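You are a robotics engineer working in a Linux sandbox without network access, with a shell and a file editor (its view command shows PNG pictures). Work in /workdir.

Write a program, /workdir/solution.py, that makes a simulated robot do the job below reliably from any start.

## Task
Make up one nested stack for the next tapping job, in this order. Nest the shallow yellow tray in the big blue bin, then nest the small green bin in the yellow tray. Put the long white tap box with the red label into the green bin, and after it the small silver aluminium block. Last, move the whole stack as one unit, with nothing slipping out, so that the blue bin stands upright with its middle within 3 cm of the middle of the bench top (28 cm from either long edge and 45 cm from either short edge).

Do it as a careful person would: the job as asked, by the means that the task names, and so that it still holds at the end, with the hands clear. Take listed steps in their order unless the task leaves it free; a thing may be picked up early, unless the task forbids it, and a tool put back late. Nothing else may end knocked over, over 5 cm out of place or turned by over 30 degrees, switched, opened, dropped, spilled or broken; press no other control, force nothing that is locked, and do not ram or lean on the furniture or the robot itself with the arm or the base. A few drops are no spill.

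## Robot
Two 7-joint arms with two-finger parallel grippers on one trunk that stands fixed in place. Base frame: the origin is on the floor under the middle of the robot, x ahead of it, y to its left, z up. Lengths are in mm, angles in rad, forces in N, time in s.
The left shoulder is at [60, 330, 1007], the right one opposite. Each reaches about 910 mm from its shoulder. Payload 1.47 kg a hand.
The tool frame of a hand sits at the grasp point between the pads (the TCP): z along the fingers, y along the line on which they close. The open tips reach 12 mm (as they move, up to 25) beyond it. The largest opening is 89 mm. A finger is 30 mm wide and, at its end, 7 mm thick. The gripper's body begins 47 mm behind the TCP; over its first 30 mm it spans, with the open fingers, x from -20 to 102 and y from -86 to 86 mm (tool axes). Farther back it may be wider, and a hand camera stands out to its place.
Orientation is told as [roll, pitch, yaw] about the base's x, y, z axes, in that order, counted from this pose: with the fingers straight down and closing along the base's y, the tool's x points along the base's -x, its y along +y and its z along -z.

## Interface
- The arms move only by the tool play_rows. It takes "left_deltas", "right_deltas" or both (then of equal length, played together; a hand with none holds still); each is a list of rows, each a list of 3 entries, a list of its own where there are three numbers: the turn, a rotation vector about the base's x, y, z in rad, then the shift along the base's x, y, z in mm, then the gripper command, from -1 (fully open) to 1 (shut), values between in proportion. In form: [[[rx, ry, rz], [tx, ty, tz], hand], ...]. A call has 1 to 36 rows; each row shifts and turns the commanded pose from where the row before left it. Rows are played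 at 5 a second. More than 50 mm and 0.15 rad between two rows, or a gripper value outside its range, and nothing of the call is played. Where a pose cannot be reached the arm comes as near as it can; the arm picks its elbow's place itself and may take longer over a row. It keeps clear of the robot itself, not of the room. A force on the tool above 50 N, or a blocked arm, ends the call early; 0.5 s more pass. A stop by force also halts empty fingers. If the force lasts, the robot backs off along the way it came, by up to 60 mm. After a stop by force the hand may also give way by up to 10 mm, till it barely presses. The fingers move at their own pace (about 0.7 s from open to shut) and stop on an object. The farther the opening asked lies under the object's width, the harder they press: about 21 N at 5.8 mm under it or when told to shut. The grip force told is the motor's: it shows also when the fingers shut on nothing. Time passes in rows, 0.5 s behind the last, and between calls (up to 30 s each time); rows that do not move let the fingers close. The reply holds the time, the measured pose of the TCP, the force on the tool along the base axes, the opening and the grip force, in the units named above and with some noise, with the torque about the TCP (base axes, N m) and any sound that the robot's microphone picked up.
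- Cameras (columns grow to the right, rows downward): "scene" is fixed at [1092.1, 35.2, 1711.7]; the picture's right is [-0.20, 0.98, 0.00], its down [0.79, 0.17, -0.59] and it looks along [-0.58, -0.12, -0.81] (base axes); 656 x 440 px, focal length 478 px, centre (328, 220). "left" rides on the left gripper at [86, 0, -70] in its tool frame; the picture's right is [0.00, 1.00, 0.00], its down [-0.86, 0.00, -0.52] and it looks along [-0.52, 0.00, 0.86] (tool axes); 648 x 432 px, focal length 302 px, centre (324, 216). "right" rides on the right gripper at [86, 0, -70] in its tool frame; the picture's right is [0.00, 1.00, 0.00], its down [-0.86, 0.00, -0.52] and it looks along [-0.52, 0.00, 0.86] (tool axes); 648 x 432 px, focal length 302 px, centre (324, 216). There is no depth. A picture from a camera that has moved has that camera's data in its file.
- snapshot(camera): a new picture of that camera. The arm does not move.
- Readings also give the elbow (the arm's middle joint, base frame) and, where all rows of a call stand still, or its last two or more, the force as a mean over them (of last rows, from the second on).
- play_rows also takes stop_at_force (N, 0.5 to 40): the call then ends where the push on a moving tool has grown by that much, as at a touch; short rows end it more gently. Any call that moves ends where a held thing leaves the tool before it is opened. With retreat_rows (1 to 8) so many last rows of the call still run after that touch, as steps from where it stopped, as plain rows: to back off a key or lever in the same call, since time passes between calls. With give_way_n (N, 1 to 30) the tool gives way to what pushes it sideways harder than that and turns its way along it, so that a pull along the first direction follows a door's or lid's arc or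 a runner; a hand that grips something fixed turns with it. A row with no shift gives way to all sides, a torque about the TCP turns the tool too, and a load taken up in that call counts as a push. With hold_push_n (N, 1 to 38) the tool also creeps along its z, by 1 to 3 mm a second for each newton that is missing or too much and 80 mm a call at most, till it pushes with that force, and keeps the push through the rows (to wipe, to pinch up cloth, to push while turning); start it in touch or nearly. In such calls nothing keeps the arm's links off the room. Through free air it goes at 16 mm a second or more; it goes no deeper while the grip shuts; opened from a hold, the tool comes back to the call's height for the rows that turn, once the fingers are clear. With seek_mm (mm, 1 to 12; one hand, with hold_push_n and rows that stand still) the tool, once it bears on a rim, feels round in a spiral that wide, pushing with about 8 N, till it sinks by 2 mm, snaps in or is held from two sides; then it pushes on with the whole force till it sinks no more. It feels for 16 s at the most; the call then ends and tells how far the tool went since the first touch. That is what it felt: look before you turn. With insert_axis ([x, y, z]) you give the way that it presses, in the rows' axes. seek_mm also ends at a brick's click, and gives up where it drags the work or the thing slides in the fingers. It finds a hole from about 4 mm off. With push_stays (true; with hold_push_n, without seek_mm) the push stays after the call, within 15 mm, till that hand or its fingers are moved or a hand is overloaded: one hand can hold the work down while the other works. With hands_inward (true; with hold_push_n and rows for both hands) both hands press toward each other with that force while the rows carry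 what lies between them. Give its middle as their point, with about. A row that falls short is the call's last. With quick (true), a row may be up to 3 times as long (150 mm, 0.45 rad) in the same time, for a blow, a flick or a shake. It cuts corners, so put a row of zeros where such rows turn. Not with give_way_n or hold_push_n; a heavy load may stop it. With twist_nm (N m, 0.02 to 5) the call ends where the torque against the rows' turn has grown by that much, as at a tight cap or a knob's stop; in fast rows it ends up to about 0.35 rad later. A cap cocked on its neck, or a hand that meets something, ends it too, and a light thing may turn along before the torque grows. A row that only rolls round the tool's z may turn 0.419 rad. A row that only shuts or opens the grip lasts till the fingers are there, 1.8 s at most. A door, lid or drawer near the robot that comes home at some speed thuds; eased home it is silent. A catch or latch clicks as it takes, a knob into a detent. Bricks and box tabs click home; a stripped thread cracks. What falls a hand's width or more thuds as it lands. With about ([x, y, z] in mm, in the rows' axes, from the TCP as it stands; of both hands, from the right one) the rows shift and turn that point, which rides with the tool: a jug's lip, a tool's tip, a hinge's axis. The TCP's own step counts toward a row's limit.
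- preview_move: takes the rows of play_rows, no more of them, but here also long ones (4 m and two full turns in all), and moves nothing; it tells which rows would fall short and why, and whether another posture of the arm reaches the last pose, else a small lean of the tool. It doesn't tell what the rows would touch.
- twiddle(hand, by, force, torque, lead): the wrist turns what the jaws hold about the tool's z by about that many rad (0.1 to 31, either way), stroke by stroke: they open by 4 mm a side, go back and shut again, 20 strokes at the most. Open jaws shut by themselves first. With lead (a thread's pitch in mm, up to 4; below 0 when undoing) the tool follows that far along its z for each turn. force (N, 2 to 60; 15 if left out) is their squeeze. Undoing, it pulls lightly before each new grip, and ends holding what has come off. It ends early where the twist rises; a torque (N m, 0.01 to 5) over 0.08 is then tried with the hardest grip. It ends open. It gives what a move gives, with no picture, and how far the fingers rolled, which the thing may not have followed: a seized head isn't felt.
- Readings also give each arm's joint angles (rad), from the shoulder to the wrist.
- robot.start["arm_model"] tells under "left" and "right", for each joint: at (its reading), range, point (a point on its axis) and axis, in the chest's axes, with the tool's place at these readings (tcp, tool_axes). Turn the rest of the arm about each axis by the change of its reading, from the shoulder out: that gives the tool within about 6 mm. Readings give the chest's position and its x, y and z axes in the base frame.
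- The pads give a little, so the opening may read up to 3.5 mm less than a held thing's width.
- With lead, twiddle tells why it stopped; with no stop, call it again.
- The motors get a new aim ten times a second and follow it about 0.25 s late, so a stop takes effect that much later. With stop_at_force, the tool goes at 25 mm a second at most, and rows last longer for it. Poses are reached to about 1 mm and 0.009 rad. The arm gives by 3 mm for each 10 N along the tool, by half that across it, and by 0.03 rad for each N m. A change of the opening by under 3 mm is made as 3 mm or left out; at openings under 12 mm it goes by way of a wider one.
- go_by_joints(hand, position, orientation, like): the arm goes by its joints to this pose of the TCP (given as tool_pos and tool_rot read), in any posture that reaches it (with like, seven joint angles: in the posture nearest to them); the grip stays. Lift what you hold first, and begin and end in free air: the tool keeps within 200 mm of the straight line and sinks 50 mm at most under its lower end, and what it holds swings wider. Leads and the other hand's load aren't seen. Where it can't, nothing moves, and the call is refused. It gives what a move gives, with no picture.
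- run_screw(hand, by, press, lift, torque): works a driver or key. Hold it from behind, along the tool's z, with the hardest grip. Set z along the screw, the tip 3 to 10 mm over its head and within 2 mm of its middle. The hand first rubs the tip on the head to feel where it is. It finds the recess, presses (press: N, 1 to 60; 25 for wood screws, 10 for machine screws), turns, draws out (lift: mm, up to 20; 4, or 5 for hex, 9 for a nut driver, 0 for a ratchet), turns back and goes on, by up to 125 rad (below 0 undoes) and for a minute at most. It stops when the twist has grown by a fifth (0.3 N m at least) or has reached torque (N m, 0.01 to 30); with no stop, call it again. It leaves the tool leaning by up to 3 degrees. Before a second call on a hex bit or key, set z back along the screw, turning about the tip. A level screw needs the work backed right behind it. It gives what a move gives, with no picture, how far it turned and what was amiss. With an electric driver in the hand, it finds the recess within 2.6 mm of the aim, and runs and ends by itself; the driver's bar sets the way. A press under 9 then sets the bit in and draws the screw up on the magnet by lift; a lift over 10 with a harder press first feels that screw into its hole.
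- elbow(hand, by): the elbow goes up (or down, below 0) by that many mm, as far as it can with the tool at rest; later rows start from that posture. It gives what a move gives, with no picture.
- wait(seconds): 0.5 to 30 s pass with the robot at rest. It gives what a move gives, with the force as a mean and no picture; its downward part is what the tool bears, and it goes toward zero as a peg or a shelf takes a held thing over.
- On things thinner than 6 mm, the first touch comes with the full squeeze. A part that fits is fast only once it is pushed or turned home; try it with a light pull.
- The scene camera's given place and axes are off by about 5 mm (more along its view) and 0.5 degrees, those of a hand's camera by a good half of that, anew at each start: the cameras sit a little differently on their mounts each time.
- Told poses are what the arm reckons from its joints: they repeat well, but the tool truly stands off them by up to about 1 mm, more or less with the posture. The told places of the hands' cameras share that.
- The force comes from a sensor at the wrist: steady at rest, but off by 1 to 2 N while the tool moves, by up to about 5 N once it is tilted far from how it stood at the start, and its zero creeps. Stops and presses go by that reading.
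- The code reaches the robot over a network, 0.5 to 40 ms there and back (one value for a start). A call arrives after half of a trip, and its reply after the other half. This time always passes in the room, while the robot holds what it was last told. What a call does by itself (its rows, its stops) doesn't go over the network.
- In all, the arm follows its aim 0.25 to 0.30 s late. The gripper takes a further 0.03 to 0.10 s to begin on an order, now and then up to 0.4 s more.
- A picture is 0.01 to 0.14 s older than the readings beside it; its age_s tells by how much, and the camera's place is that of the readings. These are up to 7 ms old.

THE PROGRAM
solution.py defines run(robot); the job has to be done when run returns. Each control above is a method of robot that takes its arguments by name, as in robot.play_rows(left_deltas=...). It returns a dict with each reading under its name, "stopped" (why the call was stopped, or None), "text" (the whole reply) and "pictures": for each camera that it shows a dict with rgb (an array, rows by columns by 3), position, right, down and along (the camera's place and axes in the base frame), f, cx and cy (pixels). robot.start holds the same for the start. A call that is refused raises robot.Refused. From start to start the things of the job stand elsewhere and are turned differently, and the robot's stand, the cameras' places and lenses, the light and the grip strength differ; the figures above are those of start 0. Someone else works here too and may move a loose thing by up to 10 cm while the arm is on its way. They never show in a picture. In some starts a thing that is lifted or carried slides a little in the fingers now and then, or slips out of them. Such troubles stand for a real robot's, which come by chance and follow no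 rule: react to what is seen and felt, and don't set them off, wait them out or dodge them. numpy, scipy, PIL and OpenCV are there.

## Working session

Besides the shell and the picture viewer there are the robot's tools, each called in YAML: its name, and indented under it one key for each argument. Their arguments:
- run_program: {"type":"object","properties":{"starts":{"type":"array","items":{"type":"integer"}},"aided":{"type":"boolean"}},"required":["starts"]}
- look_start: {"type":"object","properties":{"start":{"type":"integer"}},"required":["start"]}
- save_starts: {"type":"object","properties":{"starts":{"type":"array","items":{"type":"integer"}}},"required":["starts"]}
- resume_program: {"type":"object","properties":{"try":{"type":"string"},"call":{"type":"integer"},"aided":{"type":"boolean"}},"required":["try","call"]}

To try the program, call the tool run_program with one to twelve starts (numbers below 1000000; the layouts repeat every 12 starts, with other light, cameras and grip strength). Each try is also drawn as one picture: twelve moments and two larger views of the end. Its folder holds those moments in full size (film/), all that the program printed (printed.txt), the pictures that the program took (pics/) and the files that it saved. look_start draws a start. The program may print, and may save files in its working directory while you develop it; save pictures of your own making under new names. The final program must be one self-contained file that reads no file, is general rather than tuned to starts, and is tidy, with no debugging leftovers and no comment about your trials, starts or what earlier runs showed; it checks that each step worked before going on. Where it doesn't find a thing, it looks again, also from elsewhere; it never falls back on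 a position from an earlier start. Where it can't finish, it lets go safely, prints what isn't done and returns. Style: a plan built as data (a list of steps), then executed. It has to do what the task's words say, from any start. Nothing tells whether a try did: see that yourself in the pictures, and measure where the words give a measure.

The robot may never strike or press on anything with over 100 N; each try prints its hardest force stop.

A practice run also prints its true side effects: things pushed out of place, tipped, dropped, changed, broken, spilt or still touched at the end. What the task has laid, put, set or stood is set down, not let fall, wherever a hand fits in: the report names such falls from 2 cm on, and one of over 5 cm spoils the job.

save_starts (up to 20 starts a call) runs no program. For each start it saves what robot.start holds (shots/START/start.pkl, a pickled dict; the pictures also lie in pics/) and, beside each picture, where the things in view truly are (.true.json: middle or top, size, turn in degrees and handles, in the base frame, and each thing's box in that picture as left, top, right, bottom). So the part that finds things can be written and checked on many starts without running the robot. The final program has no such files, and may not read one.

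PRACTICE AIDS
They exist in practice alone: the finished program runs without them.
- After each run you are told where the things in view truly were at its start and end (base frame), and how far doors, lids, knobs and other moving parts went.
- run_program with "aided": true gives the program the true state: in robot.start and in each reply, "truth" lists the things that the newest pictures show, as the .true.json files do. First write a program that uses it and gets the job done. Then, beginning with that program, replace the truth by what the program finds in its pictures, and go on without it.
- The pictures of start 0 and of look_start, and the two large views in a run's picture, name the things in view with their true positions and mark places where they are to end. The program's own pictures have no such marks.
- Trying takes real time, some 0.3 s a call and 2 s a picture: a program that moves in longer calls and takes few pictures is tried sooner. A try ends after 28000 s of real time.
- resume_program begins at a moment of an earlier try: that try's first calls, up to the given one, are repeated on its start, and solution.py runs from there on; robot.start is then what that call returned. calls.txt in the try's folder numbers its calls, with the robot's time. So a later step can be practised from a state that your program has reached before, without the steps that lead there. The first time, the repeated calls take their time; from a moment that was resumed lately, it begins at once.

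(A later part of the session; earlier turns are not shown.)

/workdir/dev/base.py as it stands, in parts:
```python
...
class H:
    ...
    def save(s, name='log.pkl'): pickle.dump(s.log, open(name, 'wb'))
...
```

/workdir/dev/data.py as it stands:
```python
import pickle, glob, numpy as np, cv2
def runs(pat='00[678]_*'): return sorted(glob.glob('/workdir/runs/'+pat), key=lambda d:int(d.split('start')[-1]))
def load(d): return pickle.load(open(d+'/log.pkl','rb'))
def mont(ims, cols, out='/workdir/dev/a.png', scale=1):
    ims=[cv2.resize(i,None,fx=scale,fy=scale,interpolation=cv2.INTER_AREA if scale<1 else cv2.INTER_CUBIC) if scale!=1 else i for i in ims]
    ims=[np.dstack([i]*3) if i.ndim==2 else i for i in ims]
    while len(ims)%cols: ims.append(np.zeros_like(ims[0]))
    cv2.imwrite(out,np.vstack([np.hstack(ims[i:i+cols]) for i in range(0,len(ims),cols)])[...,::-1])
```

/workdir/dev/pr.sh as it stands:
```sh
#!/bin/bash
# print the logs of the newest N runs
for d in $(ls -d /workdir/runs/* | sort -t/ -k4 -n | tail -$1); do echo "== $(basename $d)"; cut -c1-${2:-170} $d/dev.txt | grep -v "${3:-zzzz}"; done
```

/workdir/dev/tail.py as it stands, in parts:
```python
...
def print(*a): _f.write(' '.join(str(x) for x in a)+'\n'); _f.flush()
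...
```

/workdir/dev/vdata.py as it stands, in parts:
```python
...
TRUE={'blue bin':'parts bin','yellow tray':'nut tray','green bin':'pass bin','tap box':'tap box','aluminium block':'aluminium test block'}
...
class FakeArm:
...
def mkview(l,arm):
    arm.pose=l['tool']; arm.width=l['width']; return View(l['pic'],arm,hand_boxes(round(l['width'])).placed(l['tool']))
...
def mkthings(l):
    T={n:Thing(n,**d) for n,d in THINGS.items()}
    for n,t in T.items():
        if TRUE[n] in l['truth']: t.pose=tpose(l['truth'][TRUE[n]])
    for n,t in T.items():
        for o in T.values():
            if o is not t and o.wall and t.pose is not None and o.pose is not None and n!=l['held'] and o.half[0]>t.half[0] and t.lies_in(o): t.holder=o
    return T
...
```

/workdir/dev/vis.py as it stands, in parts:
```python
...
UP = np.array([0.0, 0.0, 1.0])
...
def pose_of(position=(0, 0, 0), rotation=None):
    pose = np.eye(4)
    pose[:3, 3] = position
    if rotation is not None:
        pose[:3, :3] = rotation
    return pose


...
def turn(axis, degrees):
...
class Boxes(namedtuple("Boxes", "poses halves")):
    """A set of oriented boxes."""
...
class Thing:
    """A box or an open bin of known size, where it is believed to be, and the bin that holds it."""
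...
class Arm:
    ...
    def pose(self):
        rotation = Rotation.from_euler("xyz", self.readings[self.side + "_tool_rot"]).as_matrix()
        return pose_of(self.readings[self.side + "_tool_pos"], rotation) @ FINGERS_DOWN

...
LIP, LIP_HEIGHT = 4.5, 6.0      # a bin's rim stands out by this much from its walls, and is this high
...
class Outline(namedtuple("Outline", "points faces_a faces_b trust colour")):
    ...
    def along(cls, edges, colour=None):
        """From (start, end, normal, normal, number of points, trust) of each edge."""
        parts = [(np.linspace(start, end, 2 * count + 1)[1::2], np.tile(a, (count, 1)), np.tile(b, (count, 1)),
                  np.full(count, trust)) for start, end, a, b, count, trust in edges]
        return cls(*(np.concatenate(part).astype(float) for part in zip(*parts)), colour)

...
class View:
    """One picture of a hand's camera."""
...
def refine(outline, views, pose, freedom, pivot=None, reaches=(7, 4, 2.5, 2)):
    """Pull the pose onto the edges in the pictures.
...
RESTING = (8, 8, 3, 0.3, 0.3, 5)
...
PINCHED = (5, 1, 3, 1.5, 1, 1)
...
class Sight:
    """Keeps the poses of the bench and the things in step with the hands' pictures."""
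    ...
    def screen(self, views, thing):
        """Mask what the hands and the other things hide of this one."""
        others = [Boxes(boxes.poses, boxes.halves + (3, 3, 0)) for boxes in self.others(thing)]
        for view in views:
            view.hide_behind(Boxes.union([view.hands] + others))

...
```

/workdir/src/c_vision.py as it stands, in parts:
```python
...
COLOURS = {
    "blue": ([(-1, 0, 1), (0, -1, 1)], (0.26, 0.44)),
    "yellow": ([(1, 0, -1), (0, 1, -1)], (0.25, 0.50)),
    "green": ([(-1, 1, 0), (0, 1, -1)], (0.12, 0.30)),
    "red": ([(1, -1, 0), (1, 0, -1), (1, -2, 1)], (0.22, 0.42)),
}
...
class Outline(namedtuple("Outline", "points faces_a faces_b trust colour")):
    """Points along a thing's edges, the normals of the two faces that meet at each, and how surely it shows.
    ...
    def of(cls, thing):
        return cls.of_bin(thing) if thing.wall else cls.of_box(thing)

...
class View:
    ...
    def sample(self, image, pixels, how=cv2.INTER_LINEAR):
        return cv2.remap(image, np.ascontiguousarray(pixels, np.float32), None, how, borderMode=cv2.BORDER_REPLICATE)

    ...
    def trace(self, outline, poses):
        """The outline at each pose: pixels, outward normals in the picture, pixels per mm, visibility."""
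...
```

```bash
cd /workdir && dev/pr.sh 8 170
```

```text
== 011_start10
carry yellow tray right cost 1.6 lean 0 to blue bin [10. -0.] t 20.8 pic 4
   ERR held yellow tray [ 8.8  0.6 -7. ] -0.0 tilt 1 pic 6
   hold yellow tray [ 8.5 -0.2 -9.5] [0. 0. 0.] pic 6
   ERR held yellow tray [ 8.7  0.6 -7.3] -0.1 tilt 1 pic 7
   ERR  blue bin [0.8 8.  1.5] -0.1 tilt 0 pic 7
   moved yellow tray [583. 130. 800.] -> [576. 130. 800.] 0 tilt 0 pic 8
carry green bin right cost 1.2 lean 0 to yellow tray [0. 0.] t 61.4 pic 9
carry tap box left cost 0.0 lean 0 to green bin [0. 6.] t 92.8 pic 13
carry aluminium block left cost 2.0 lean 20 to green bin [  0. -16.] t 142.2 pic 19
  above [ 591. -161.  817.] () pic 29
The stack is made up and stands in the middle of the bench.
cpu 14 pics 30
== 011_start11
   ERR  yellow tray [ 0.5  4.5 -0.7] -0.4 tilt 0 pic 3
carry yellow tray right cost 1.6 lean 0 to blue bin [10.  0.] t 21.6 pic 4
   ERR held yellow tray [ 7.1  1.4 -7. ] -0.3 tilt 1 pic 6
   hold yellow tray [ 6.3 -0.4 -8.6] [-0. -0.  0.] pic 6
   ERR held yellow tray [ 7.5  1.3 -7. ] 0.1 tilt 1 pic 7
carry green bin left cost 1.2 lean 0 to yellow tray [0. 0.] t 63.0 pic 9
carry tap box left cost 0.0 lean 0 to green bin [0. 6.] t 100.8 pic 13
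carry aluminium block left cost 0.0 lean 0 to green bin [ -0. -16.] t 145.0 pic 19
  above [591. -58. 817.] () pic 29
The stack is made up and stands in the middle of the bench.
cpu 13 pics 30
== 011_start24
carry yellow tray right cost 1.6 lean 0 to blue bin [10. -0.] t 21.1 pic 4
carry green bin right cost 1.2 lean 0 to yellow tray [0. 0.] t 58.2 pic 8
carry tap box left cost 0.0 lean 0 to green bin [ 0. -6.] t 85.1 pic 12
carry aluminium block right cost 1.0 lean 10 to green bin [-0. 16.] t 137.0 pic 18
  above [ 490. -109.  816.] () pic 28
The stack is made up and stands in the middle of the bench.
cpu 10 pics 29
== 011_start25
   ERR  aluminium block [-0.9 -2.9  3.9] 0.0 tilt 0 pic 3
carry yellow tray right cost 1.6 lean 0 to blue bin [10.  0.] t 21.9 pic 4
carry green bin left cost 1.2 lean 0 to yellow tray [0. 0.] t 61.3 pic 8
carry tap box left cost 2.3 lean 10 to green bin [ 0. -4.] t 96.7 pic 12
   ERR held tap box [ 0.4 53.4  0.7] -0.1 tilt 0 pic 14
   hold unseen tap box pic 14
   ERR held tap box [-0.1 53.2  0.5] -0.5 tilt 0 pic 15
   hold unseen tap box pic 15
   ERR held tap box [-0.4 52.9  0.5] -0.1 tilt 0 pic 16
   hold unseen tap box pic 16
   ERR held tap box [ 0.4 53.3  0.3] -0.5 tilt 1 pic 17
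   hold unseen tap box pic 17
   ERR held tap box [-0.  53.8 -0.5] -0.0 tilt 2 pic 18
   hold unseen tap box pic 18
   ERR held tap box [ 0.7 53.7 -1.5] 0.5 tilt 2 pic 19
   hold unseen tap box pic 19
   ERR held tap box [ 0.1 53.7 -1.9] -0.1 tilt 4 pic 20
   hold unseen tap box pic 20
While trying to put the tap box into the green bin: the tap box does not go down to its place
  above [ 439. -155.  789.] () pic 21
   moved tap box [ 439. -155.  789.] -> [ 438. -208.  788.] 0 tilt 0 pic 21
carry tap box right cost 0.0 lean 0 to green bin [ 0. -6.] t 179.4 pic 22
carry aluminium block left cost 0.0 lean 0 to green bin [ 0. 14.] t 232.5 pic 28
  above [ 539. -156.  818.] () pic 38
The stack is made up and stands in the middle of the bench.
cpu 21 pics 39
== 011_start26
   ERR  blue bin [-0.9  2.6  4.3] 0.0 tilt 0 pic 3
   ERR  yellow tray [-0.1  1.8  4.4] 0.2 tilt 0 pic 3
   ERR  green bin [0.7 1.8 3.8] -0.2 tilt 0 pic 3
   ERR  tap box [1.9 1.  3.9] 1.0 tilt 0 pic 3
   ERR  aluminium block [0.5 0.2 4.7] -0.3 tilt 0 pic 3
carry yellow tray right cost 1.6 lean 0 to blue bin [10.  0.] t 20.8 pic 4
   ERR  yellow tray [-0.5  2.4  3.4] 0.5 tilt 0 pic 4
   ERR  yellow tray [2.2 1.9 3.4] 0.7 tilt 0 pic 5
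   moved yellow tray [ 600. -208.  799.] -> [ 657. -214.  799.] 1 tilt 0 pic 5
While trying to nest the yellow tray in the blue bin: the yellow tray has moved
  above [ 657. -214.  799.] () pic 6
carry yellow tray right cost 1.6 lean 0 to blue bin [10.  0.] t 41.3 pic 7
carry green bin left cost 1.2 lean 0 to yellow tray [0. 0.] t 71.1 pic 11
carry tap box left cost 0.0 lean 0 to green bin [0. 6.] t 106.6 pic 15
carry aluminium block left cost 0.0 lean 0 to green bin [  0. -16.] t 152.9 pic 21
  above [ 494. -152.  818.] () pic 31
The stack is made up and stands in the middle of the bench.
cpu 14 pics 32
== 011_start7
   ERR  tap box [-0.1  1.   1. ] 2.0 tilt 0 pic 3
carry yellow tray right cost 1.6 lean 0 to blue bin [10.  0.] t 21.7 pic 4
carry green bin left cost 1.2 lean 0 to yellow tray [0. 0.] t 59.6 pic 8
carry tap box left cost 4.0 lean 16 to green bin [ 0. -4.] t 97.3 pic 12
   hold tap box [ 0.9 -0.7 -3.5] [-3.  1. -0.] pic 15
carry aluminium block left cost 2.0 lean 20 to None [435. -59.] t 144.6 pic 20
   hold aluminium block [-1.6  0.6  0.4] [ 1. -4. -0.] pic 22
carry aluminium block left cost 0.0 lean 0 to green bin [ 0. 16.] t 180.4 pic 24
  above [ 544. -157.  817.] () pic 34
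The stack is made up and stands in the middle of the bench.
cpu 15 pics 35
== 011_start8
carry yellow tray right cost 1.6 lean 0 to blue bin [10.  0.] t 20.8 pic 4
carry green bin right cost 1.2 lean 0 to yellow tray [0. 0.] t 59.1 pic 8
carry tap box left cost 0.0 lean 0 to green bin [ 0. -6.] t 86.5 pic 12
carry aluminium block left cost 1.0 lean 10 to green bin [ 0. 16.] t 137.4 pic 18
  above [ 536. -160.  817.] () pic 28
The stack is made up and stands in the middle of the bench.
cpu 13 pics 29
== 011_start9
carry yellow tray right cost 1.6 lean 0 to blue bin [10.  0.] t 21.0 pic 4
   ERR held yellow tray [-4.2 -0.7  0.5] -0.4 tilt 1 pic 6
   ERR  blue bin [-2.7  2.8  1. ] 2.3 tilt 0 pic 6
carry green bin left cost 1.2 lean 0 to yellow tray [0. 0.] t 59.7 pic 8
   ERR  blue bin [-4.6 -0.5  0. ] 0.5 tilt 0 pic 10
carry tap box left cost 0.0 lean 0 to green bin [-0.  6.] t 97.8 pic 12
carry aluminium block left cost 2.0 lean 20 to green bin [ -0. -16.] t 142.8 pic 18
   ERR  blue bin [57.2 49.2  0.6] -89.7 tilt 0 pic 23
   moved blue bin [564. 214. 817.] -> [622. 263. 817.] 90 tilt 0 pic 23
   moved green bin [609. 267. 813.] -> [568. 226. 812.] 90 tilt 0 pic 23
While trying to move the stack to the middle of the bench: the blue bin has moved
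  above [622. 263. 816.] () pic 24
   moved yellow tray [608. 264. 799.] -> [565. 228. 799.] 90 tilt 0 pic 24
   moved blue bin [622. 263. 816.] -> [564. 214. 816.] 90 tilt 0 pic 24
   ERR  blue bin [ 7.  -0.9 -0.4] 0.5 tilt 0 pic 26
   moved blue bin [564. 214. 816.] -> [572. 213. 816.] 0 tilt 0 pic 26
   moved blue bin [572. 213. 816.] -> [562. 213. 815.] 0 tilt 0 pic 28
   ERR  blue bin [55.7 49.7 -0.4] -89.1 tilt 0 pic 30
   moved blue bin [ 490. -108.  816.] -> [550. -58. 816.] 89 tilt 0 pic 30
   ERR  green bin [-1.8 -2.2 -3.1] 0.1 tilt 0 pic 30
   moved green bin [568. 227. 812.] -> [494. -96. 809.] 0 tilt 0 pic 30
carry yellow tray left cost 1.6 lean 0 to blue bin [20.  0.] t 229.4 pic 31
   MISS yellow tray {} pic 31
While trying to nest the yellow tray in the blue bin: the yellow tray is not where it was
  above [565. 228. 799.] () pic 32
   MISS yellow tray {'needed': 0.76} pic 32
  above [565. 228. 799.] ((-70, 100),) pic 33
   MISS yellow tray {'anyhow': True} pic 33
  above [565. 228. 799.] ((-70, -100),) pic 34
   MISS yellow tray {'anyhow': True} pic 34
  above [565. 228. 799.] ((60, 0),) pic 35
   ERR  yellow tray [ -0.5 -12.5  -0.1] 0.3 tilt 0 pic 35
   moved yellow tray [565. 228. 799.] -> [ 495. -107.  799.] 0 tilt 0 pic 35
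While trying to nest the yellow tray in the blue bin: no grasp brings the yellow tray into the blue bin
  above [ 495. -107.  799.] () pic 36
   moved yellow tray [ 495. -107.  799.] -> [493. -93. 798.] 0 tilt 0 pic 36
While trying to nest the yellow tray in the blue bin: no grasp brings the yellow tray into the blue bin
  above [493. -93. 798.] () pic 37
While trying to nest the yellow tray in the blue bin: no grasp brings the yellow tray into the blue bin
  above [493. -92. 798.] () pic 38
While trying to nest the yellow tray in the blue bin: no grasp brings the yellow tray into the blue bin
  above [493. -92. 798.] () pic 39
While trying to nest the yellow tray in the blue bin: no grasp brings the yellow tray into the blue bin
  above [493. -92. 798.] () pic 40
Not done: nest the yellow tray in the blue bin; move the stack to the middle of the bench; look the stack over
cpu 39 pics 41
```

```bash
cd /workdir/dev && python show.py '011*t9:23:b:b' '011*t9:23:b:n' '011*t9:22:b:b' '011*t9:30:b:n' '011*t9:29:b:t' '011*t9:23:b:tc' && cp a.png b.png && python show.py '011*t10:6:y:b' '011*t10:6:y:t' '011*t11:6:y:b' '011*t11:6:y:tc' '011*t25:13:t:b' '011*t25:14:t:b'
```

```text
(no output)
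```

View /workdir/dev/b.png

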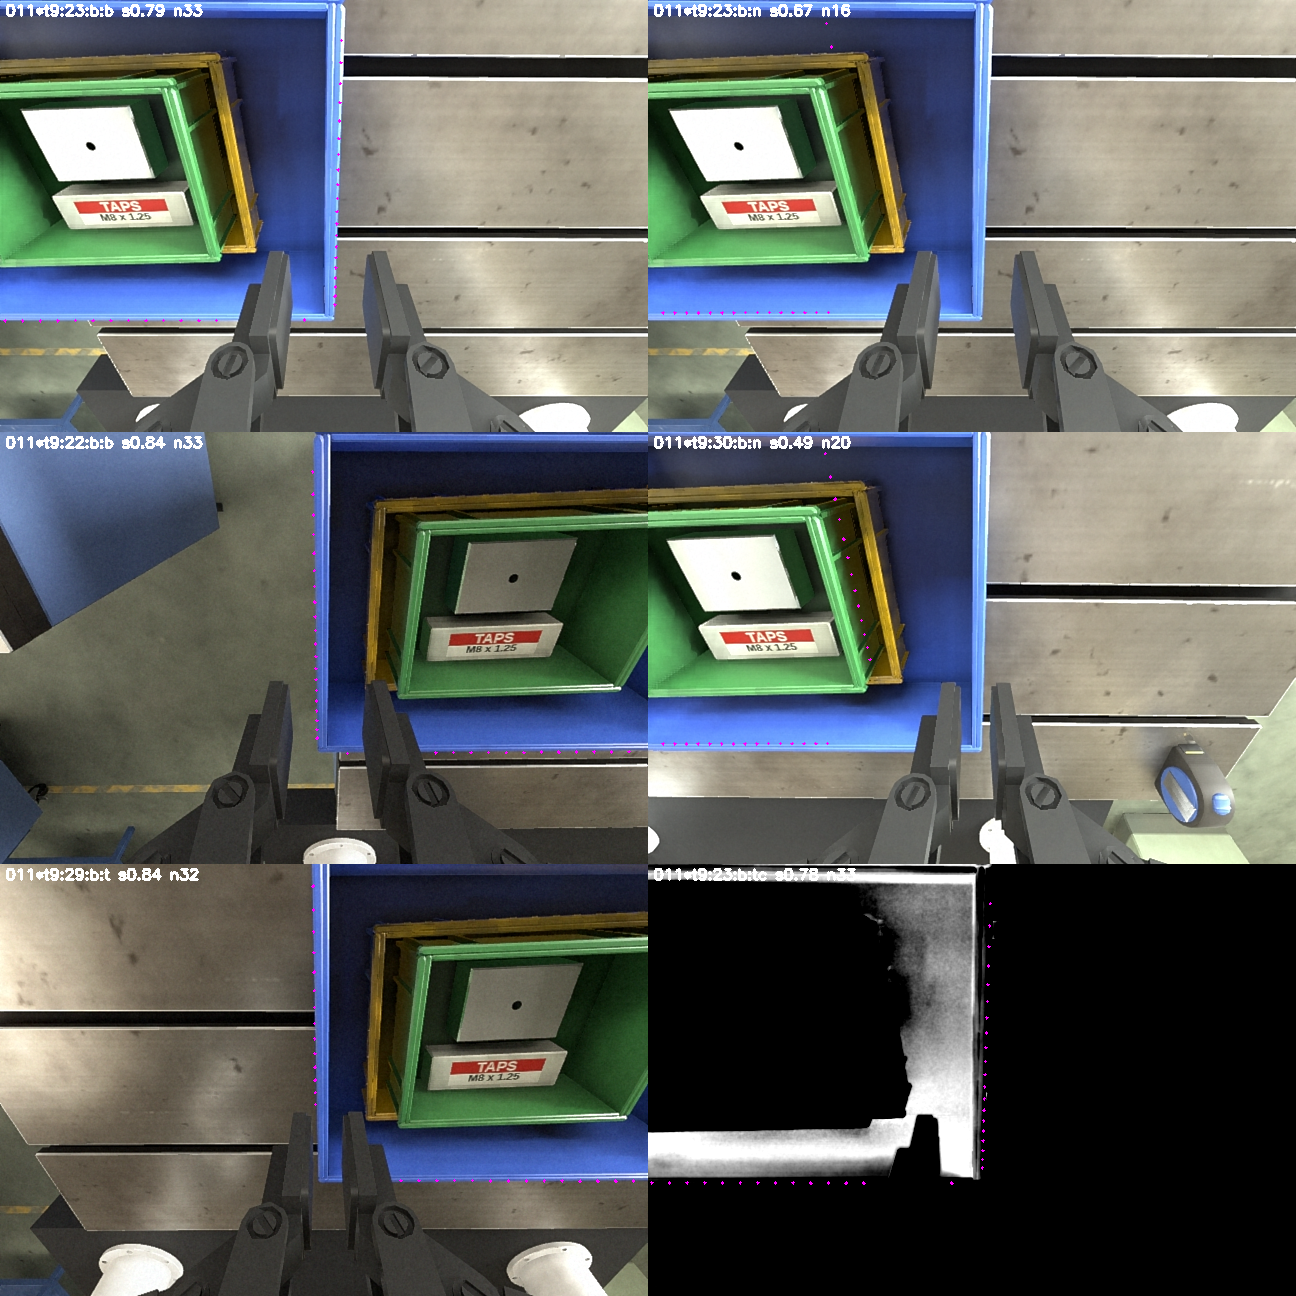

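View /workdir/dev/a.png

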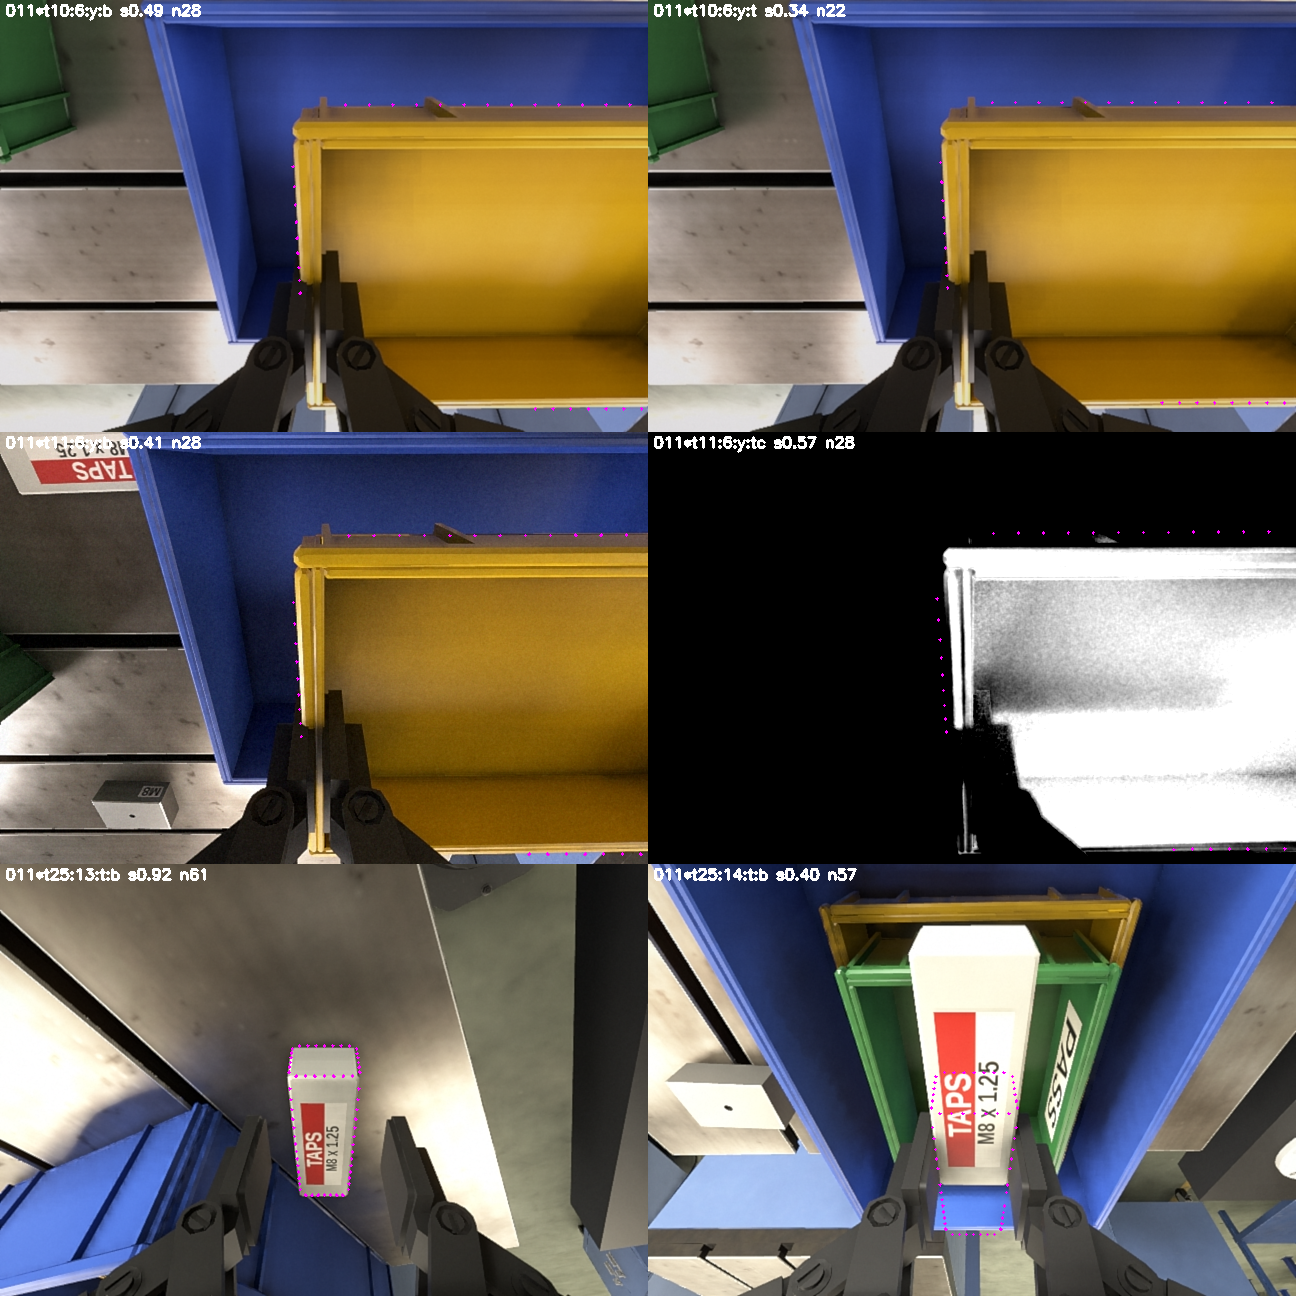

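```bash
cd /workdir/dev && cat vdata.py && cat t9.py && cat calib2.py && ls ../runs && nproc
```

```text
import sys,os; sys.path.insert(0,'/workdir/dev')
os.system('cd /workdir && cat src/a_geometry.py src/b_arm.py src/c_vision.py src/c_sight.py > dev/vis_%d.tmp 2>/dev/null; mv dev/vis_%d.tmp dev/vis.py'%(os.getpid(),os.getpid()))
from data import *
from vis import *
TRUE={'blue bin':'parts bin','yellow tray':'nut tray','green bin':'pass bin','tap box':'tap box','aluminium block':'aluminium test block'}
MOUNT=pose_of((86,0,-70),Rotation.from_matrix(np.array([[0,-.855,-.5188],[1,0,0],[0,-.5188,.855]])).as_matrix())
class FakeArm:
    def __init__(s,side): s.side=side; s.mount=MOUNT.copy(); s.held=None
def mkview(l,arm):
    arm.pose=l['tool']; arm.width=l['width']; return View(l['pic'],arm,hand_boxes(round(l['width'])).placed(l['tool']))
def tpose(t): return pose_of(t['centre'])@turn('z',t['yaw'])
def mkthings(l):
    T={n:Thing(n,**d) for n,d in THINGS.items()}
    for n,t in T.items():
        if TRUE[n] in l['truth']: t.pose=tpose(l['truth'][TRUE[n]])
    for n,t in T.items():
        for o in T.values():
            if o is not t and o.wall and t.pose is not None and o.pose is not None and n!=l['held'] and o.half[0]>t.half[0] and t.lies_in(o): t.holder=o
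    return T
def err(P,Q):
    a=(heading(P)-heading(Q)+90)%180-90
    return np.r_[P[:3,3]-Q[:3,3],a]
def draw(view,outline,pose,im=None,col=(255,0,255),k=1):
    if im is None: im=cv2.resize(view.rgb.astype('u1'),None,fx=k,fy=k,interpolation=cv2.INTER_CUBIC)
    px,n,sc,vis=(p[0] for p in view.trace(outline,pose[None]))
    for p,q in zip(px[vis],n[vis]):
        p=(p+0.5)*k-0.5; cv2.circle(im,tuple(np.round(p*16).astype(int).tolist()),20,col,-1,shift=4)
    return im
np.set_printoptions(suppress=True,linewidth=200)
# tracking from the true pose (+noise) in every logged picture
from vdata import *
import time
M=pickle.load(open('mounts.pkl','rb')); rng=np.random.default_rng(0); R=[]
for d in runs():
    L=load(d); arms={s:FakeArm(s) for s in ('left','right')}
    for s in arms: arms[s].mount=M[d][s]
    bench=Thing('bench',(900,560,40)); bench.pose=pose_of(np.array(L[3]['truth']['first spare bench top']['top'])-(0,0,20))@turn('z',90)
    for i,l in enumerate(L):
        if i<4: continue
        v=mkview(l,arms[l['side']]); T=mkthings(l); S=Sight(None,None,T,bench)
        for k,(n,t) in enumerate(T.items()):
            if TRUE[n] not in l['now']: continue
            S.screen([v],t); true=t.pose
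            held=l['held']==n
            P=pose_of(np.r_[rng.normal(0,1,2),0])@true@turn('z',rng.normal(0,.7))
            f=refine(Outline.of(t),[v],P,(PINCHED if t.wall else GRIPPED) if held else RESTING,v.tool if held else None)
            R.append((int(d.split('start')[-1]),i,k,held,f.seen,f.support,f.spread,*err(f.pose,true),distance(v.camera,true)))
R=np.array(R); np.save('track.npy',R)
for held in (0,1):
  for k,n in enumerate(TRUE):
    for lo,hi in ((8,20),(20,40),(40,999)):
        s=R[(R[:,2]==k)&(R[:,3]==held)&(R[:,4]>=lo)&(R[:,4]<hi)]
        if len(s): print(held,n[:6],lo,len(s),'sup',np.percentile(s[:,5],[0,5,25,50]).round(2),'spread',np.percentile(s[:,6],[50,90]).round(1),'xy',np.percentile(np.hypot(s[:,7],s[:,8]),[50,90,100]).round(1),'z',np.percentile(s[:,9],[5,50,95]).round(1),'yaw',np.percentile(abs(s[:,10]),[50,90,100]).round(1))
from show import *
def vec(E): return np.r_[E[:3,3],np.degrees(Rotation.from_matrix(E[:3,:3]).as_rotvec())]
for r in sys.argv[1:]:
    L=getlog(r)
    for side in ('left','right'):
        items=[]
        for l in L:
            if l['side']!=side or l['held']: continue
            v,_,_=state(l); v.arm.mount=[k for k in L if k['side']==side][-1]['mount']; M0=v.arm.mount.copy(); T=mkthings(l); S=Sight(None,[],T,None)
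            for n in ('blue bin','yellow tray','green bin'):
                if TRUE[n] in l['now']: S.screen([v],T[n]); items.append((v,T,n,v.nearest))
        E=np.eye(4); x=np.zeros(6)
        for reach in (9,6,4,2.5,2):
            rows=[]
            for v,T,n,near in items:
                v.arm.mount=M0@E; v.nearest=near
                p,pl,st,px=edge_planes(Outline.of(T[n]),v,T[n].pose,reach)
                if len(p): rows.append((transform(inverse(v.tool@M0)@T[n].pose,p),(pl@v.camera)[:,:3],st*np.where(p[:,2]>0,1,0.02),px,p[:,2]>0))
            X,G,st,px,top=(np.concatenate(a) for a in zip(*rows)); noise=0.6+0.9*px
            for it in range(5):
                Y=transform(inverse(E),X); m=(G*Y).sum(1)
                J=-np.column_stack([G,np.cross(Y,G)]); w=st/noise**2/(1+(m/(0.4*reach*noise))**2)**2*0.1
                S=np.diag(1/np.array([3,3,3,.007,.007,.007])**2)
                x-=np.linalg.solve(J.T@(w[:,None]*J)+S,J.T@(w*m)+S@x); E=pose_of(x[:3],spin(x[3:]))
        first=[k for k in L if k['side']==side][0]['mount']
        print(r,side,'left over',vec(E).round(2),'mad %.2f'%np.median(np.abs(m[top&(st>.4)])),'calib',vec(inverse(first)@M0).round(2),'told',vec(inverse(MOUNT)@first).round(2))
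002_start0
003_start0
004_start0
005_start0
006_start0
006_start3
007_start1
007_start2
007_start4
007_start5
007_start6
007_start7
008_start10
008_start11
008_start12
008_start13
008_start14
008_start15
008_start16
008_start17
008_start8
008_start9
009_start0
009_start1
010_start1
010_start2
010_start3
010_start4
010_start5
010_start6
011_start10
011_start11
011_start24
011_start25
011_start26
011_start7
011_start8
011_start9
2
```

```bash
cd /workdir/dev && grep -n "def runs" -A6 data.py; grep -n "def load" -A10 data.py; cat > sets.py <<'EOF'
# all logged pictures with a good mount and the true state
from vdata import *
M=pickle.load(open('/workdir/dev/mounts.pkl','rb'))
def every(pattern='0[01]*',first=4):
    for d in sorted(glob.glob('/workdir/runs/'+pattern)):
        if not os.path.exists(d+'/log.pkl') or '009_' in d: continue
        L=load(d)
        if len(L)<5 or not L[3].get('truth'): continue
        arms={s:FakeArm(s) for s in ('left','right')}
        for s in arms:
            if d in M: arms[s].mount=M[d][s]
            elif 'mount' in L[0]: arms[s].mount=[l for l in L if l['side']==s][-1]['mount']
            else: arms=None; break
        if not arms: continue
        bench=Thing('bench',(900,560,40)); bench.pose=pose_of(np.array(L[3]['truth']['first spare bench top']['top'])-(0,0,20))@turn('z',90)
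        for i,l in enumerate(L):
            if i<first: continue
            a=FakeArm(l['side']); a.mount=arms[l['side']].mount
            v=mkview(l,a)
            if 'hands' in l: v.hands=Boxes(*l['hands'])
            T=mkthings(l); yield os.path.basename(d),i,l,v,T,Sight(None,[a],T,bench)
EOF
cat > t14.py <<'EOF'
from sets import *
R={}
for d,i,l,v,T,S in every():
    rgb=cv2.GaussianBlur(v.rgb,(0,0),0.6)
    for n in ('blue bin','yellow tray','green bin'):
        t=T[n]
        if TRUE[n] not in l['now']: continue
        S.screen([v],t); o=Outline.of(t); px,nm,sc,vis=(p[0] for p in v.trace(o,t.pose[None]))
        gap=(rgb@np.float32(COLOURS[t.mark][0]).T).min(axis=2)/(rgb.max(axis=2)+25)
        a=np.maximum(2.5*sc,2)[:,None]*nm
        gi,go=(v.sample(gap,(px+s*a)[None])[0] for s in (-1,1.5))
        for k in (1.0,.4): R.setdefault((n,k,'nested' if t.holder else 'held' if l['held']==n else 'free'),[]).append(np.column_stack([gi,go])[vis&(o.trust==k)])
for k,r in sorted(R.items()):
    r=np.concatenate(r)
    if len(r): print(k,len(r),'in',np.percentile(r[:,0],[2,5,10,25,50,90]).round(2),'out',np.percentile(r[:,1],[10,50,75,90,95,98]).round(2))
EOF
time python t14.py
```

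```text
2:def runs(pat='00[678]_*'): return sorted(glob.glob('/workdir/runs/'+pat), key=lambda d:int(d.split('start')[-1]))
3-def load(d): return pickle.load(open(d+'/log.pkl','rb'))
4-def mont(ims, cols, out='/workdir/dev/a.png', scale=1):
5-    ims=[cv2.resize(i,None,fx=scale,fy=scale,interpolation=cv2.INTER_AREA if scale<1 else cv2.INTER_CUBIC) if scale!=1 else i for i in ims]
6-    ims=[np.dstack([i]*3) if i.ndim==2 else i for i in ims]
7-    while len(ims)%cols: ims.append(np.zeros_like(ims[0]))
8-    cv2.imwrite(out,np.vstack([np.hstack(ims[i:i+cols]) for i in range(0,len(ims),cols)])[...,::-1])
3:def load(d): return pickle.load(open(d+'/log.pkl','rb'))
4-def mont(ims, cols, out='/workdir/dev/a.png', scale=1):
5-    ims=[cv2.resize(i,None,fx=scale,fy=scale,interpolation=cv2.INTER_AREA if scale<1 else cv2.INTER_CUBIC) if scale!=1 else i for i in ims]
6-    ims=[np.dstack([i]*3) if i.ndim==2 else i for i in ims]
7-    while len(ims)%cols: ims.append(np.zeros_like(ims[0]))
8-    cv2.imwrite(out,np.vstack([np.hstack(ims[i:i+cols]) for i in range(0,len(ims),cols)])[...,::-1])Traceback (most recent call last):
  File "/workdir/dev/t14.py", line 3, in <module>
    for d,i,l,v,T,S in every():
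                       ~~~~~^^
  File "/workdir/dev/sets.py", line 8, in every
    if len(L)<5 or not L[3].get('truth'): continue
                       ^^^^^^^^
AttributeError: 'tuple' object has no attribute 'get'

real	0m0.606s
user	0m0.665s
sys	0m0.095s
```

```bash
cd /workdir/dev && sed -i "s/if not os.path.exists(d+'\/log.pkl') or '009_' in d: continue/if not os.path.exists(d+'\/log.pkl') or '009_' in d or os.path.basename(d)<'006': continue/" sets.py && time python t14.py
```

```text
('blue bin', 0.4, 'free') 4020 in [0.13 0.19 0.24 0.31 0.36 0.42] out [-0.04  0.21  0.28  0.31  0.32  0.34]
('blue bin', 1.0, 'free') 21221 in [0.23 0.28 0.31 0.36 0.39 0.42] out [-0.18 -0.12 -0.07  0.02  0.18  0.23]
('green bin', 0.4, 'free') 3989 in [0.03 0.06 0.11 0.19 0.24 0.33] out [-0.04  0.04  0.09  0.12  0.14  0.17]
('green bin', 0.4, 'held') 577 in [0.17 0.22 0.25 0.28 0.3  0.35] out [-0.25 -0.22 -0.2  -0.18 -0.16 -0.13]
('green bin', 0.4, 'nested') 11231 in [0.17 0.22 0.25 0.29 0.32 0.36] out [-0.16 -0.04  0.12  0.23  0.28  0.31]
('green bin', 1.0, 'free') 4285 in [0.14 0.18 0.21 0.27 0.31 0.36] out [-0.1  -0.05 -0.02  0.01  0.03  0.13]
('green bin', 1.0, 'held') 579 in [-0.01  0.01  0.2   0.27  0.33  0.38] out [-0.42 -0.07 -0.01  0.02  0.04  0.05]
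('green bin', 1.0, 'nested') 17842 in [0.15 0.2  0.24 0.28 0.31 0.35] out [-0.4  -0.27 -0.17 -0.14 -0.12 -0.09]
('yellow tray', 0.4, 'free') 552 in [0.29 0.31 0.37 0.44 0.5  0.56] out [0.19 0.23 0.26 0.31 0.34 0.53]
('yellow tray', 0.4, 'held') 352 in [-0.17  0.06  0.12  0.41  0.48  0.52] out [-0.53 -0.41 -0.34 -0.29 -0.27 -0.23]
('yellow tray', 0.4, 'nested') 10275 in [0.2  0.26 0.3  0.36 0.41 0.49] out [-0.33 -0.19 -0.11  0.06  0.16  0.26]
('yellow tray', 1.0, 'free') 4800 in [0.32 0.38 0.42 0.48 0.53 0.59] out [0.04 0.1  0.13 0.16 0.18 0.21]
('yellow tray', 1.0, 'held') 540 in [0.08 0.11 0.27 0.47 0.55 0.62] out [-0.55 -0.39 -0.24  0.06  0.11  0.21]
('yellow tray', 1.0, 'nested') 11796 in [0.07 0.22 0.31 0.39 0.44 0.52] out [-0.56 -0.46 -0.37 -0.29 -0.23 -0.14]
real	1m25.081s
user	1m24.355s
sys	0m1.031s
```

```bash
cd /workdir/dev && cat > t15.py <<'EOF'
# variants of the colour edge measure, tracking from near the truth
from sets import *
import vis
def gapim(v,c):
    k='gap'+c
    if k not in v.images:
        rgb=cv2.GaussianBlur(v.rgb,(0,0),0.6); v.images[k]=(rgb@np.float32(COLOURS[c][0]).T).min(axis=2)/(rgb.max(axis=2)+25)
    return v.images[k]
old=View.contrast
def mk(R,gain):
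    def contrast(v,c,inner,outer):
        g=gapim(v,c); lo,hi=R[c]; f=lambda p:np.clip((v.sample(g,p)-lo)/(hi-lo),0,1)
        s=f(inner)-f(outer); return np.tanh(gain*s) if gain else s
    return contrast
def gated(G,k):
    def contrast(v,c,inner,outer):
        g=gapim(v,c); lo,hi=G[c]; a,b=v.sample(g,inner),v.sample(g,outer)
        return np.clip((np.maximum(a,b)-lo)/(hi-lo),0,1)*np.tanh((np.maximum(a,lo-.2)-np.maximum(b,lo-.2))/k)
    return contrast
def three(thing):
    axes, edges = np.eye(3), []
    for i, side in itertools.product((0, 1), (-1, 1)):
        out, run = side * axes[i], 0.92 * axes[1 - i] * thing.half
        rim = (out + UP) * thing.half + LIP * out - UP
        lip=rim - (LIP_HEIGHT - 2) * UP - out; foot=(out - UP) * thing.half + 0.5 * out; face=out - UP * LIP / (2 * thing.half[2])
        edges += [(rim - run, rim + run, out, UP, 20, 1.0), (lip - run, lip + run, out, -UP, 20, 0.4 if thing.holder else .2)]
        if not thing.holder: edges+=[(foot - run, foot + run, face, -UP, 20, 0.3)]
    return Outline.along(edges, thing.mark)
V={'old':(old,Outline.of),'old3':(old,three),
 'ramp':(mk(dict(blue=(.08,.40),yellow=(.18,.5),green=(.06,.3)),1.5),Outline.of),
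 'ramp3':(mk(dict(blue=(.08,.40),yellow=(.18,.5),green=(.06,.3)),1.5),three),
 'low':(mk(dict(blue=(.10,.32),yellow=(.18,.40),green=(.06,.22)),0),Outline.of),
 'gate':(gated(dict(blue=(.12,.24),yellow=(.2,.34),green=(.08,.18)),.25),Outline.of),
 'gate3':(gated(dict(blue=(.12,.24),yellow=(.2,.34),green=(.08,.18)),.25),three)}
rng=np.random.default_rng(0); R=[]
for d,i,l,v,T,S in every(sys.argv[1],0):
    for k,n in enumerate(('blue bin','yellow tray','green bin')):
        t=T[n]
        if TRUE[n] not in l['now']: continue
        S.screen([v],t); held=l['held']==n; P=pose_of(np.r_[rng.normal(0,1.5,2),0])@t.pose@turn('z',rng.normal(0,.7))
        for j,(c,o) in enumerate(V.values()):
            View.contrast=c
            f=refine(o(t),[v],P,PINCHED if held else RESTING,v.tool if held else None)
            if j==0: n0=f.seen
            R.append((j,k,2 if held else 1 if t.holder else 0,n0,f.support,*err(f.pose,t.pose),f.spread))
np.save(sys.argv[2],np.array(R))
EOF
cat > t15b.py <<'EOF'
import numpy as np,sys
np.set_printoptions(suppress=True,linewidth=200)
R=np.vstack([np.load(f) for f in ('/tmp/r1.npy','/tmp/r2.npy')]); names=sys.argv[1:]
for k,n in enumerate(('blue','yellow','green')):
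  for m,mm in enumerate(('free','nested','held')):
    for j,vn in enumerate(names):
        s=R[(R[:,0]==j)&(R[:,1]==k)&(R[:,2]==m)&(R[:,3]>=20)]
        if len(s): print(n,mm,'%-6s'%vn,len(s),'sup',np.percentile(s[:,4],[1,5,25,50]).round(2),'xy',np.percentile(np.hypot(s[:,5],s[:,6]),[50,90,98,100]).round(1),'z',np.percentile(s[:,7],[2,50,98]).round(1),'yaw',np.percentile(abs(s[:,8]),[90,100]).round(1))
EOF
export OMP_NUM_THREADS=1; time (python t15.py '00*' /tmp/r1.npy & python t15.py '01*' /tmp/r2.npy; wait); python t15b.py old old3 ramp ramp3 low gate gate3
```

```text
blue free old    699 sup [0.57 0.66 0.81 0.85] xy [1.5 3.8 6.3 8.7] z [-1.7 -0.   0.9] yaw [0.6 2.1]
blue free old3   699 sup [0.55 0.67 0.78 0.84] xy [1.4 3.8 6.2 8.5] z [-1.7 -0.   0.9] yaw [0.6 2.1]
blue free ramp   699 sup [0.7  0.79 0.84 0.88] xy [1.3 2.8 4.  6. ] z [-0.3  0.5  1.8] yaw [0.5 2.5]
blue free ramp3  699 sup [0.7  0.74 0.83 0.87] xy [1.4 2.9 4.  6. ] z [-0.3  0.5  1.9] yaw [0.5 2.5]
blue free low    699 sup [0.57 0.72 0.83 0.87] xy [1.3 2.6 3.8 6.2] z [-0.3  0.5  1.9] yaw [0.5 1.4]
blue free gate   699 sup [0.71 0.76 0.83 0.87] xy [1.5 3.  4.5 7. ] z [-0.3  0.6  2.5] yaw [0.5 1.2]
blue free gate3  699 sup [0.67 0.72 0.81 0.86] xy [1.5 3.1 4.5 7. ] z [-0.4  0.6  2.5] yaw [0.5 1.5]
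yellow free old    172 sup [0.69 0.8  0.88 0.92] xy [1.4 3.3 4.3 5.6] z [-0.9  0.4  2.3] yaw [0.6 1.1]
yellow free old3   172 sup [0.69 0.74 0.86 0.9 ] xy [1.6 3.4 4.5 4.7] z [-0.9  0.5  2.3] yaw [0.6 1.4]
yellow free ramp   172 sup [0.74 0.83 0.89 0.92] xy [1.5 3.5 4.4 5.6] z [-0.9  1.1  3.1] yaw [0.6 1.2]
yellow free ramp3  172 sup [0.69 0.76 0.86 0.9 ] xy [1.8 3.5 4.6 4.8] z [-0.6  1.1  3.1] yaw [0.6 1.5]
yellow free low    172 sup [0.68 0.81 0.87 0.92] xy [1.6 3.6 4.8 5.3] z [-0.6  1.3  3.9] yaw [0.6 0.9]
yellow free gate   172 sup [0.59 0.78 0.86 0.92] xy [1.6 3.4 4.8 5.6] z [-0.5  1.1  3.3] yaw [0.6 1.9]
yellow free gate3  172 sup [0.67 0.77 0.86 0.9 ] xy [1.9 3.6 4.8 5. ] z [-0.4  1.1  3.3] yaw [0.6 1.5]
yellow nested old    467 sup [0.32 0.7  0.85 0.89] xy [1.3 2.3 3.9 7.3] z [-2.3 -0.1  0.4] yaw [0.5 1.4]
yellow nested old3   467 sup [0.32 0.7  0.85 0.89] xy [1.3 2.3 3.9 7.3] z [-2.3 -0.1  0.4] yaw [0.5 1.4]
yellow nested ramp   467 sup [0.61 0.83 0.88 0.9 ] xy [1.  2.  3.2 6.9] z [-2.  -0.1  0.7] yaw [0.5 1.1]
yellow nested ramp3  467 sup [0.61 0.83 0.88 0.9 ] xy [1.  2.  3.2 6.9] z [-2.  -0.1  0.7] yaw [0.5 1.1]
yellow nested low    467 sup [0.61 0.83 0.88 0.9 ] xy [1.  1.9 3.1 6.1] z [-1.7 -0.1  0.9] yaw [0.5 1.5]
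yellow nested gate   467 sup [0.47 0.79 0.87 0.9 ] xy [1.  1.8 3.2 7.5] z [-1.   0.   1.4] yaw [0.5 1.1]
yellow nested gate3  467 sup [0.47 0.79 0.87 0.9 ] xy [1.  1.8 3.2 7.5] z [-1.   0.   1.4] yaw [0.5 1.1]
yellow held old    30 sup [0.28 0.4  0.57 0.7 ] xy [1.5 4.9 6.4 7.1] z [-1.3  0.3  2.1] yaw [1.3 2.1]
yellow held old3   30 sup [0.45 0.47 0.62 0.74] xy [1.3 3.3 3.5 3.5] z [-2.7  0.3  2.1] yaw [1.1 2.1]
yellow held ramp   30 sup [0.44 0.5  0.58 0.72] xy [1.3 4.8 6.5 7.5] z [-2.5  0.4  2.3] yaw [1.2 2. ]
yellow held ramp3  30 sup [0.5  0.5  0.63 0.76] xy [1.2 3.1 3.4 3.5] z [-2.7  0.6  2.3] yaw [1.1 2. ]
yellow held low    30 sup [0.43 0.48 0.56 0.72] xy [1.1 5.  6.7 7.7] z [-2.1  0.7  2.4] yaw [1.2 2. ]
yellow held gate   30 sup [0.27 0.44 0.58 0.71] xy [1.1 4.7 6.4 7.3] z [-1.7  0.7  2.6] yaw [1.1 2. ]
yellow held gate3  30 sup [0.48 0.49 0.59 0.74] xy [1.1 3.1 3.3 3.4] z [-2.7  0.8  2.6] yaw [1.1 2. ]
green free old    260 sup [0.74 0.81 0.87 0.9 ] xy [2.  3.7 5.3 6.4] z [-2.1 -0.2  1.3] yaw [0.8 1.6]
green free old3   260 sup [0.72 0.76 0.82 0.87] xy [2.1 3.7 5.  6.3] z [-2.  -0.2  1.2] yaw [0.8 2.3]
green free ramp   260 sup [0.75 0.84 0.89 0.92] xy [1.8 3.5 4.7 6. ] z [-1.7  0.2  1.6] yaw [0.7 1.6]
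green free ramp3  260 sup [0.71 0.76 0.84 0.89] xy [1.9 3.5 4.6 5.9] z [-1.5  0.2  1.4] yaw [0.7 2.3]
green free low    260 sup [0.75 0.81 0.88 0.92] xy [1.7 3.4 4.6 6. ] z [-1.3  0.4  2. ] yaw [0.7 1.7]
green free gate   260 sup [0.74 0.81 0.87 0.91] xy [1.7 3.4 4.7 5.9] z [-0.8  0.5  1.7] yaw [0.7 1.6]
green free gate3  260 sup [0.7  0.76 0.84 0.89] xy [1.8 3.5 4.7 6. ] z [-0.8  0.5  1.7] yaw [0.8 2.7]
green nested old    471 sup [0.6  0.77 0.89 0.92] xy [1.1 3.  5.4 7.8] z [-1.1  0.1  1.6] yaw [0.8 3.5]
green nested old3   471 sup [0.6  0.77 0.89 0.92] xy [1.1 3.  5.4 7.8] z [-1.1  0.1  1.6] yaw [0.8 3.5]
green nested ramp   471 sup [0.7  0.82 0.9  0.93] xy [1.1 2.8 5.6 8.3] z [-0.7  0.6  2. ] yaw [0.7 1.6]
green nested ramp3  471 sup [0.7  0.82 0.9  0.93] xy [1.1 2.8 5.6 8.3] z [-0.7  0.6  2. ] yaw [0.7 1.6]
green nested low    471 sup [0.59 0.78 0.88 0.92] xy [ 1.3  4.1  6.1 10.4] z [-0.4  1.   2.4] yaw [0.7 1.9]
green nested gate   471 sup [0.66 0.79 0.89 0.92] xy [1.3 2.8 4.5 8.8] z [-0.1  1.2  2.8] yaw [0.6 1.8]
green nested gate3  471 sup [0.66 0.79 0.89 0.92] xy [1.3 2.8 4.5 8.8] z [-0.1  1.2  2.8] yaw [0.6 1.8]
green held old    32 sup [0.58 0.6  0.64 0.72] xy [1.7 2.4 3.5 3.7] z [-0.8  0.6  1.3] yaw [0.8 1. ]
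green held old3   32 sup [0.56 0.6  0.68 0.75] xy [1.7 2.5 3.4 3.4] z [-0.7  0.7  1.5] yaw [0.9 1.3]
green held ramp   32 sup [0.59 0.61 0.64 0.76] xy [1.5 2.4 3.4 3.7] z [-0.3  0.8  1.6] yaw [0.8 1. ]
green held ramp3  32 sup [0.57 0.6  0.67 0.77] xy [1.6 2.4 3.3 3.4] z [-0.2  0.9  1.8] yaw [0.9 1.2]
green held low    32 sup [0.49 0.61 0.64 0.79] xy [1.4 2.3 3.4 3.7] z [-0.3  0.9  1.7] yaw [0.8 1. ]
green held gate   32 sup [0.58 0.61 0.64 0.78] xy [1.2 2.4 3.2 3.5] z [-0.3  1.   1.9] yaw [0.9 1. ]
green held gate3  32 sup [0.59 0.6  0.62 0.73] xy [1.2 2.5 3.2 3.4] z [-0.3  1.   2. ] yaw [0.9 1.2]
real	1m58.008s
user	3m40.549s
sys	0m0.586s
```

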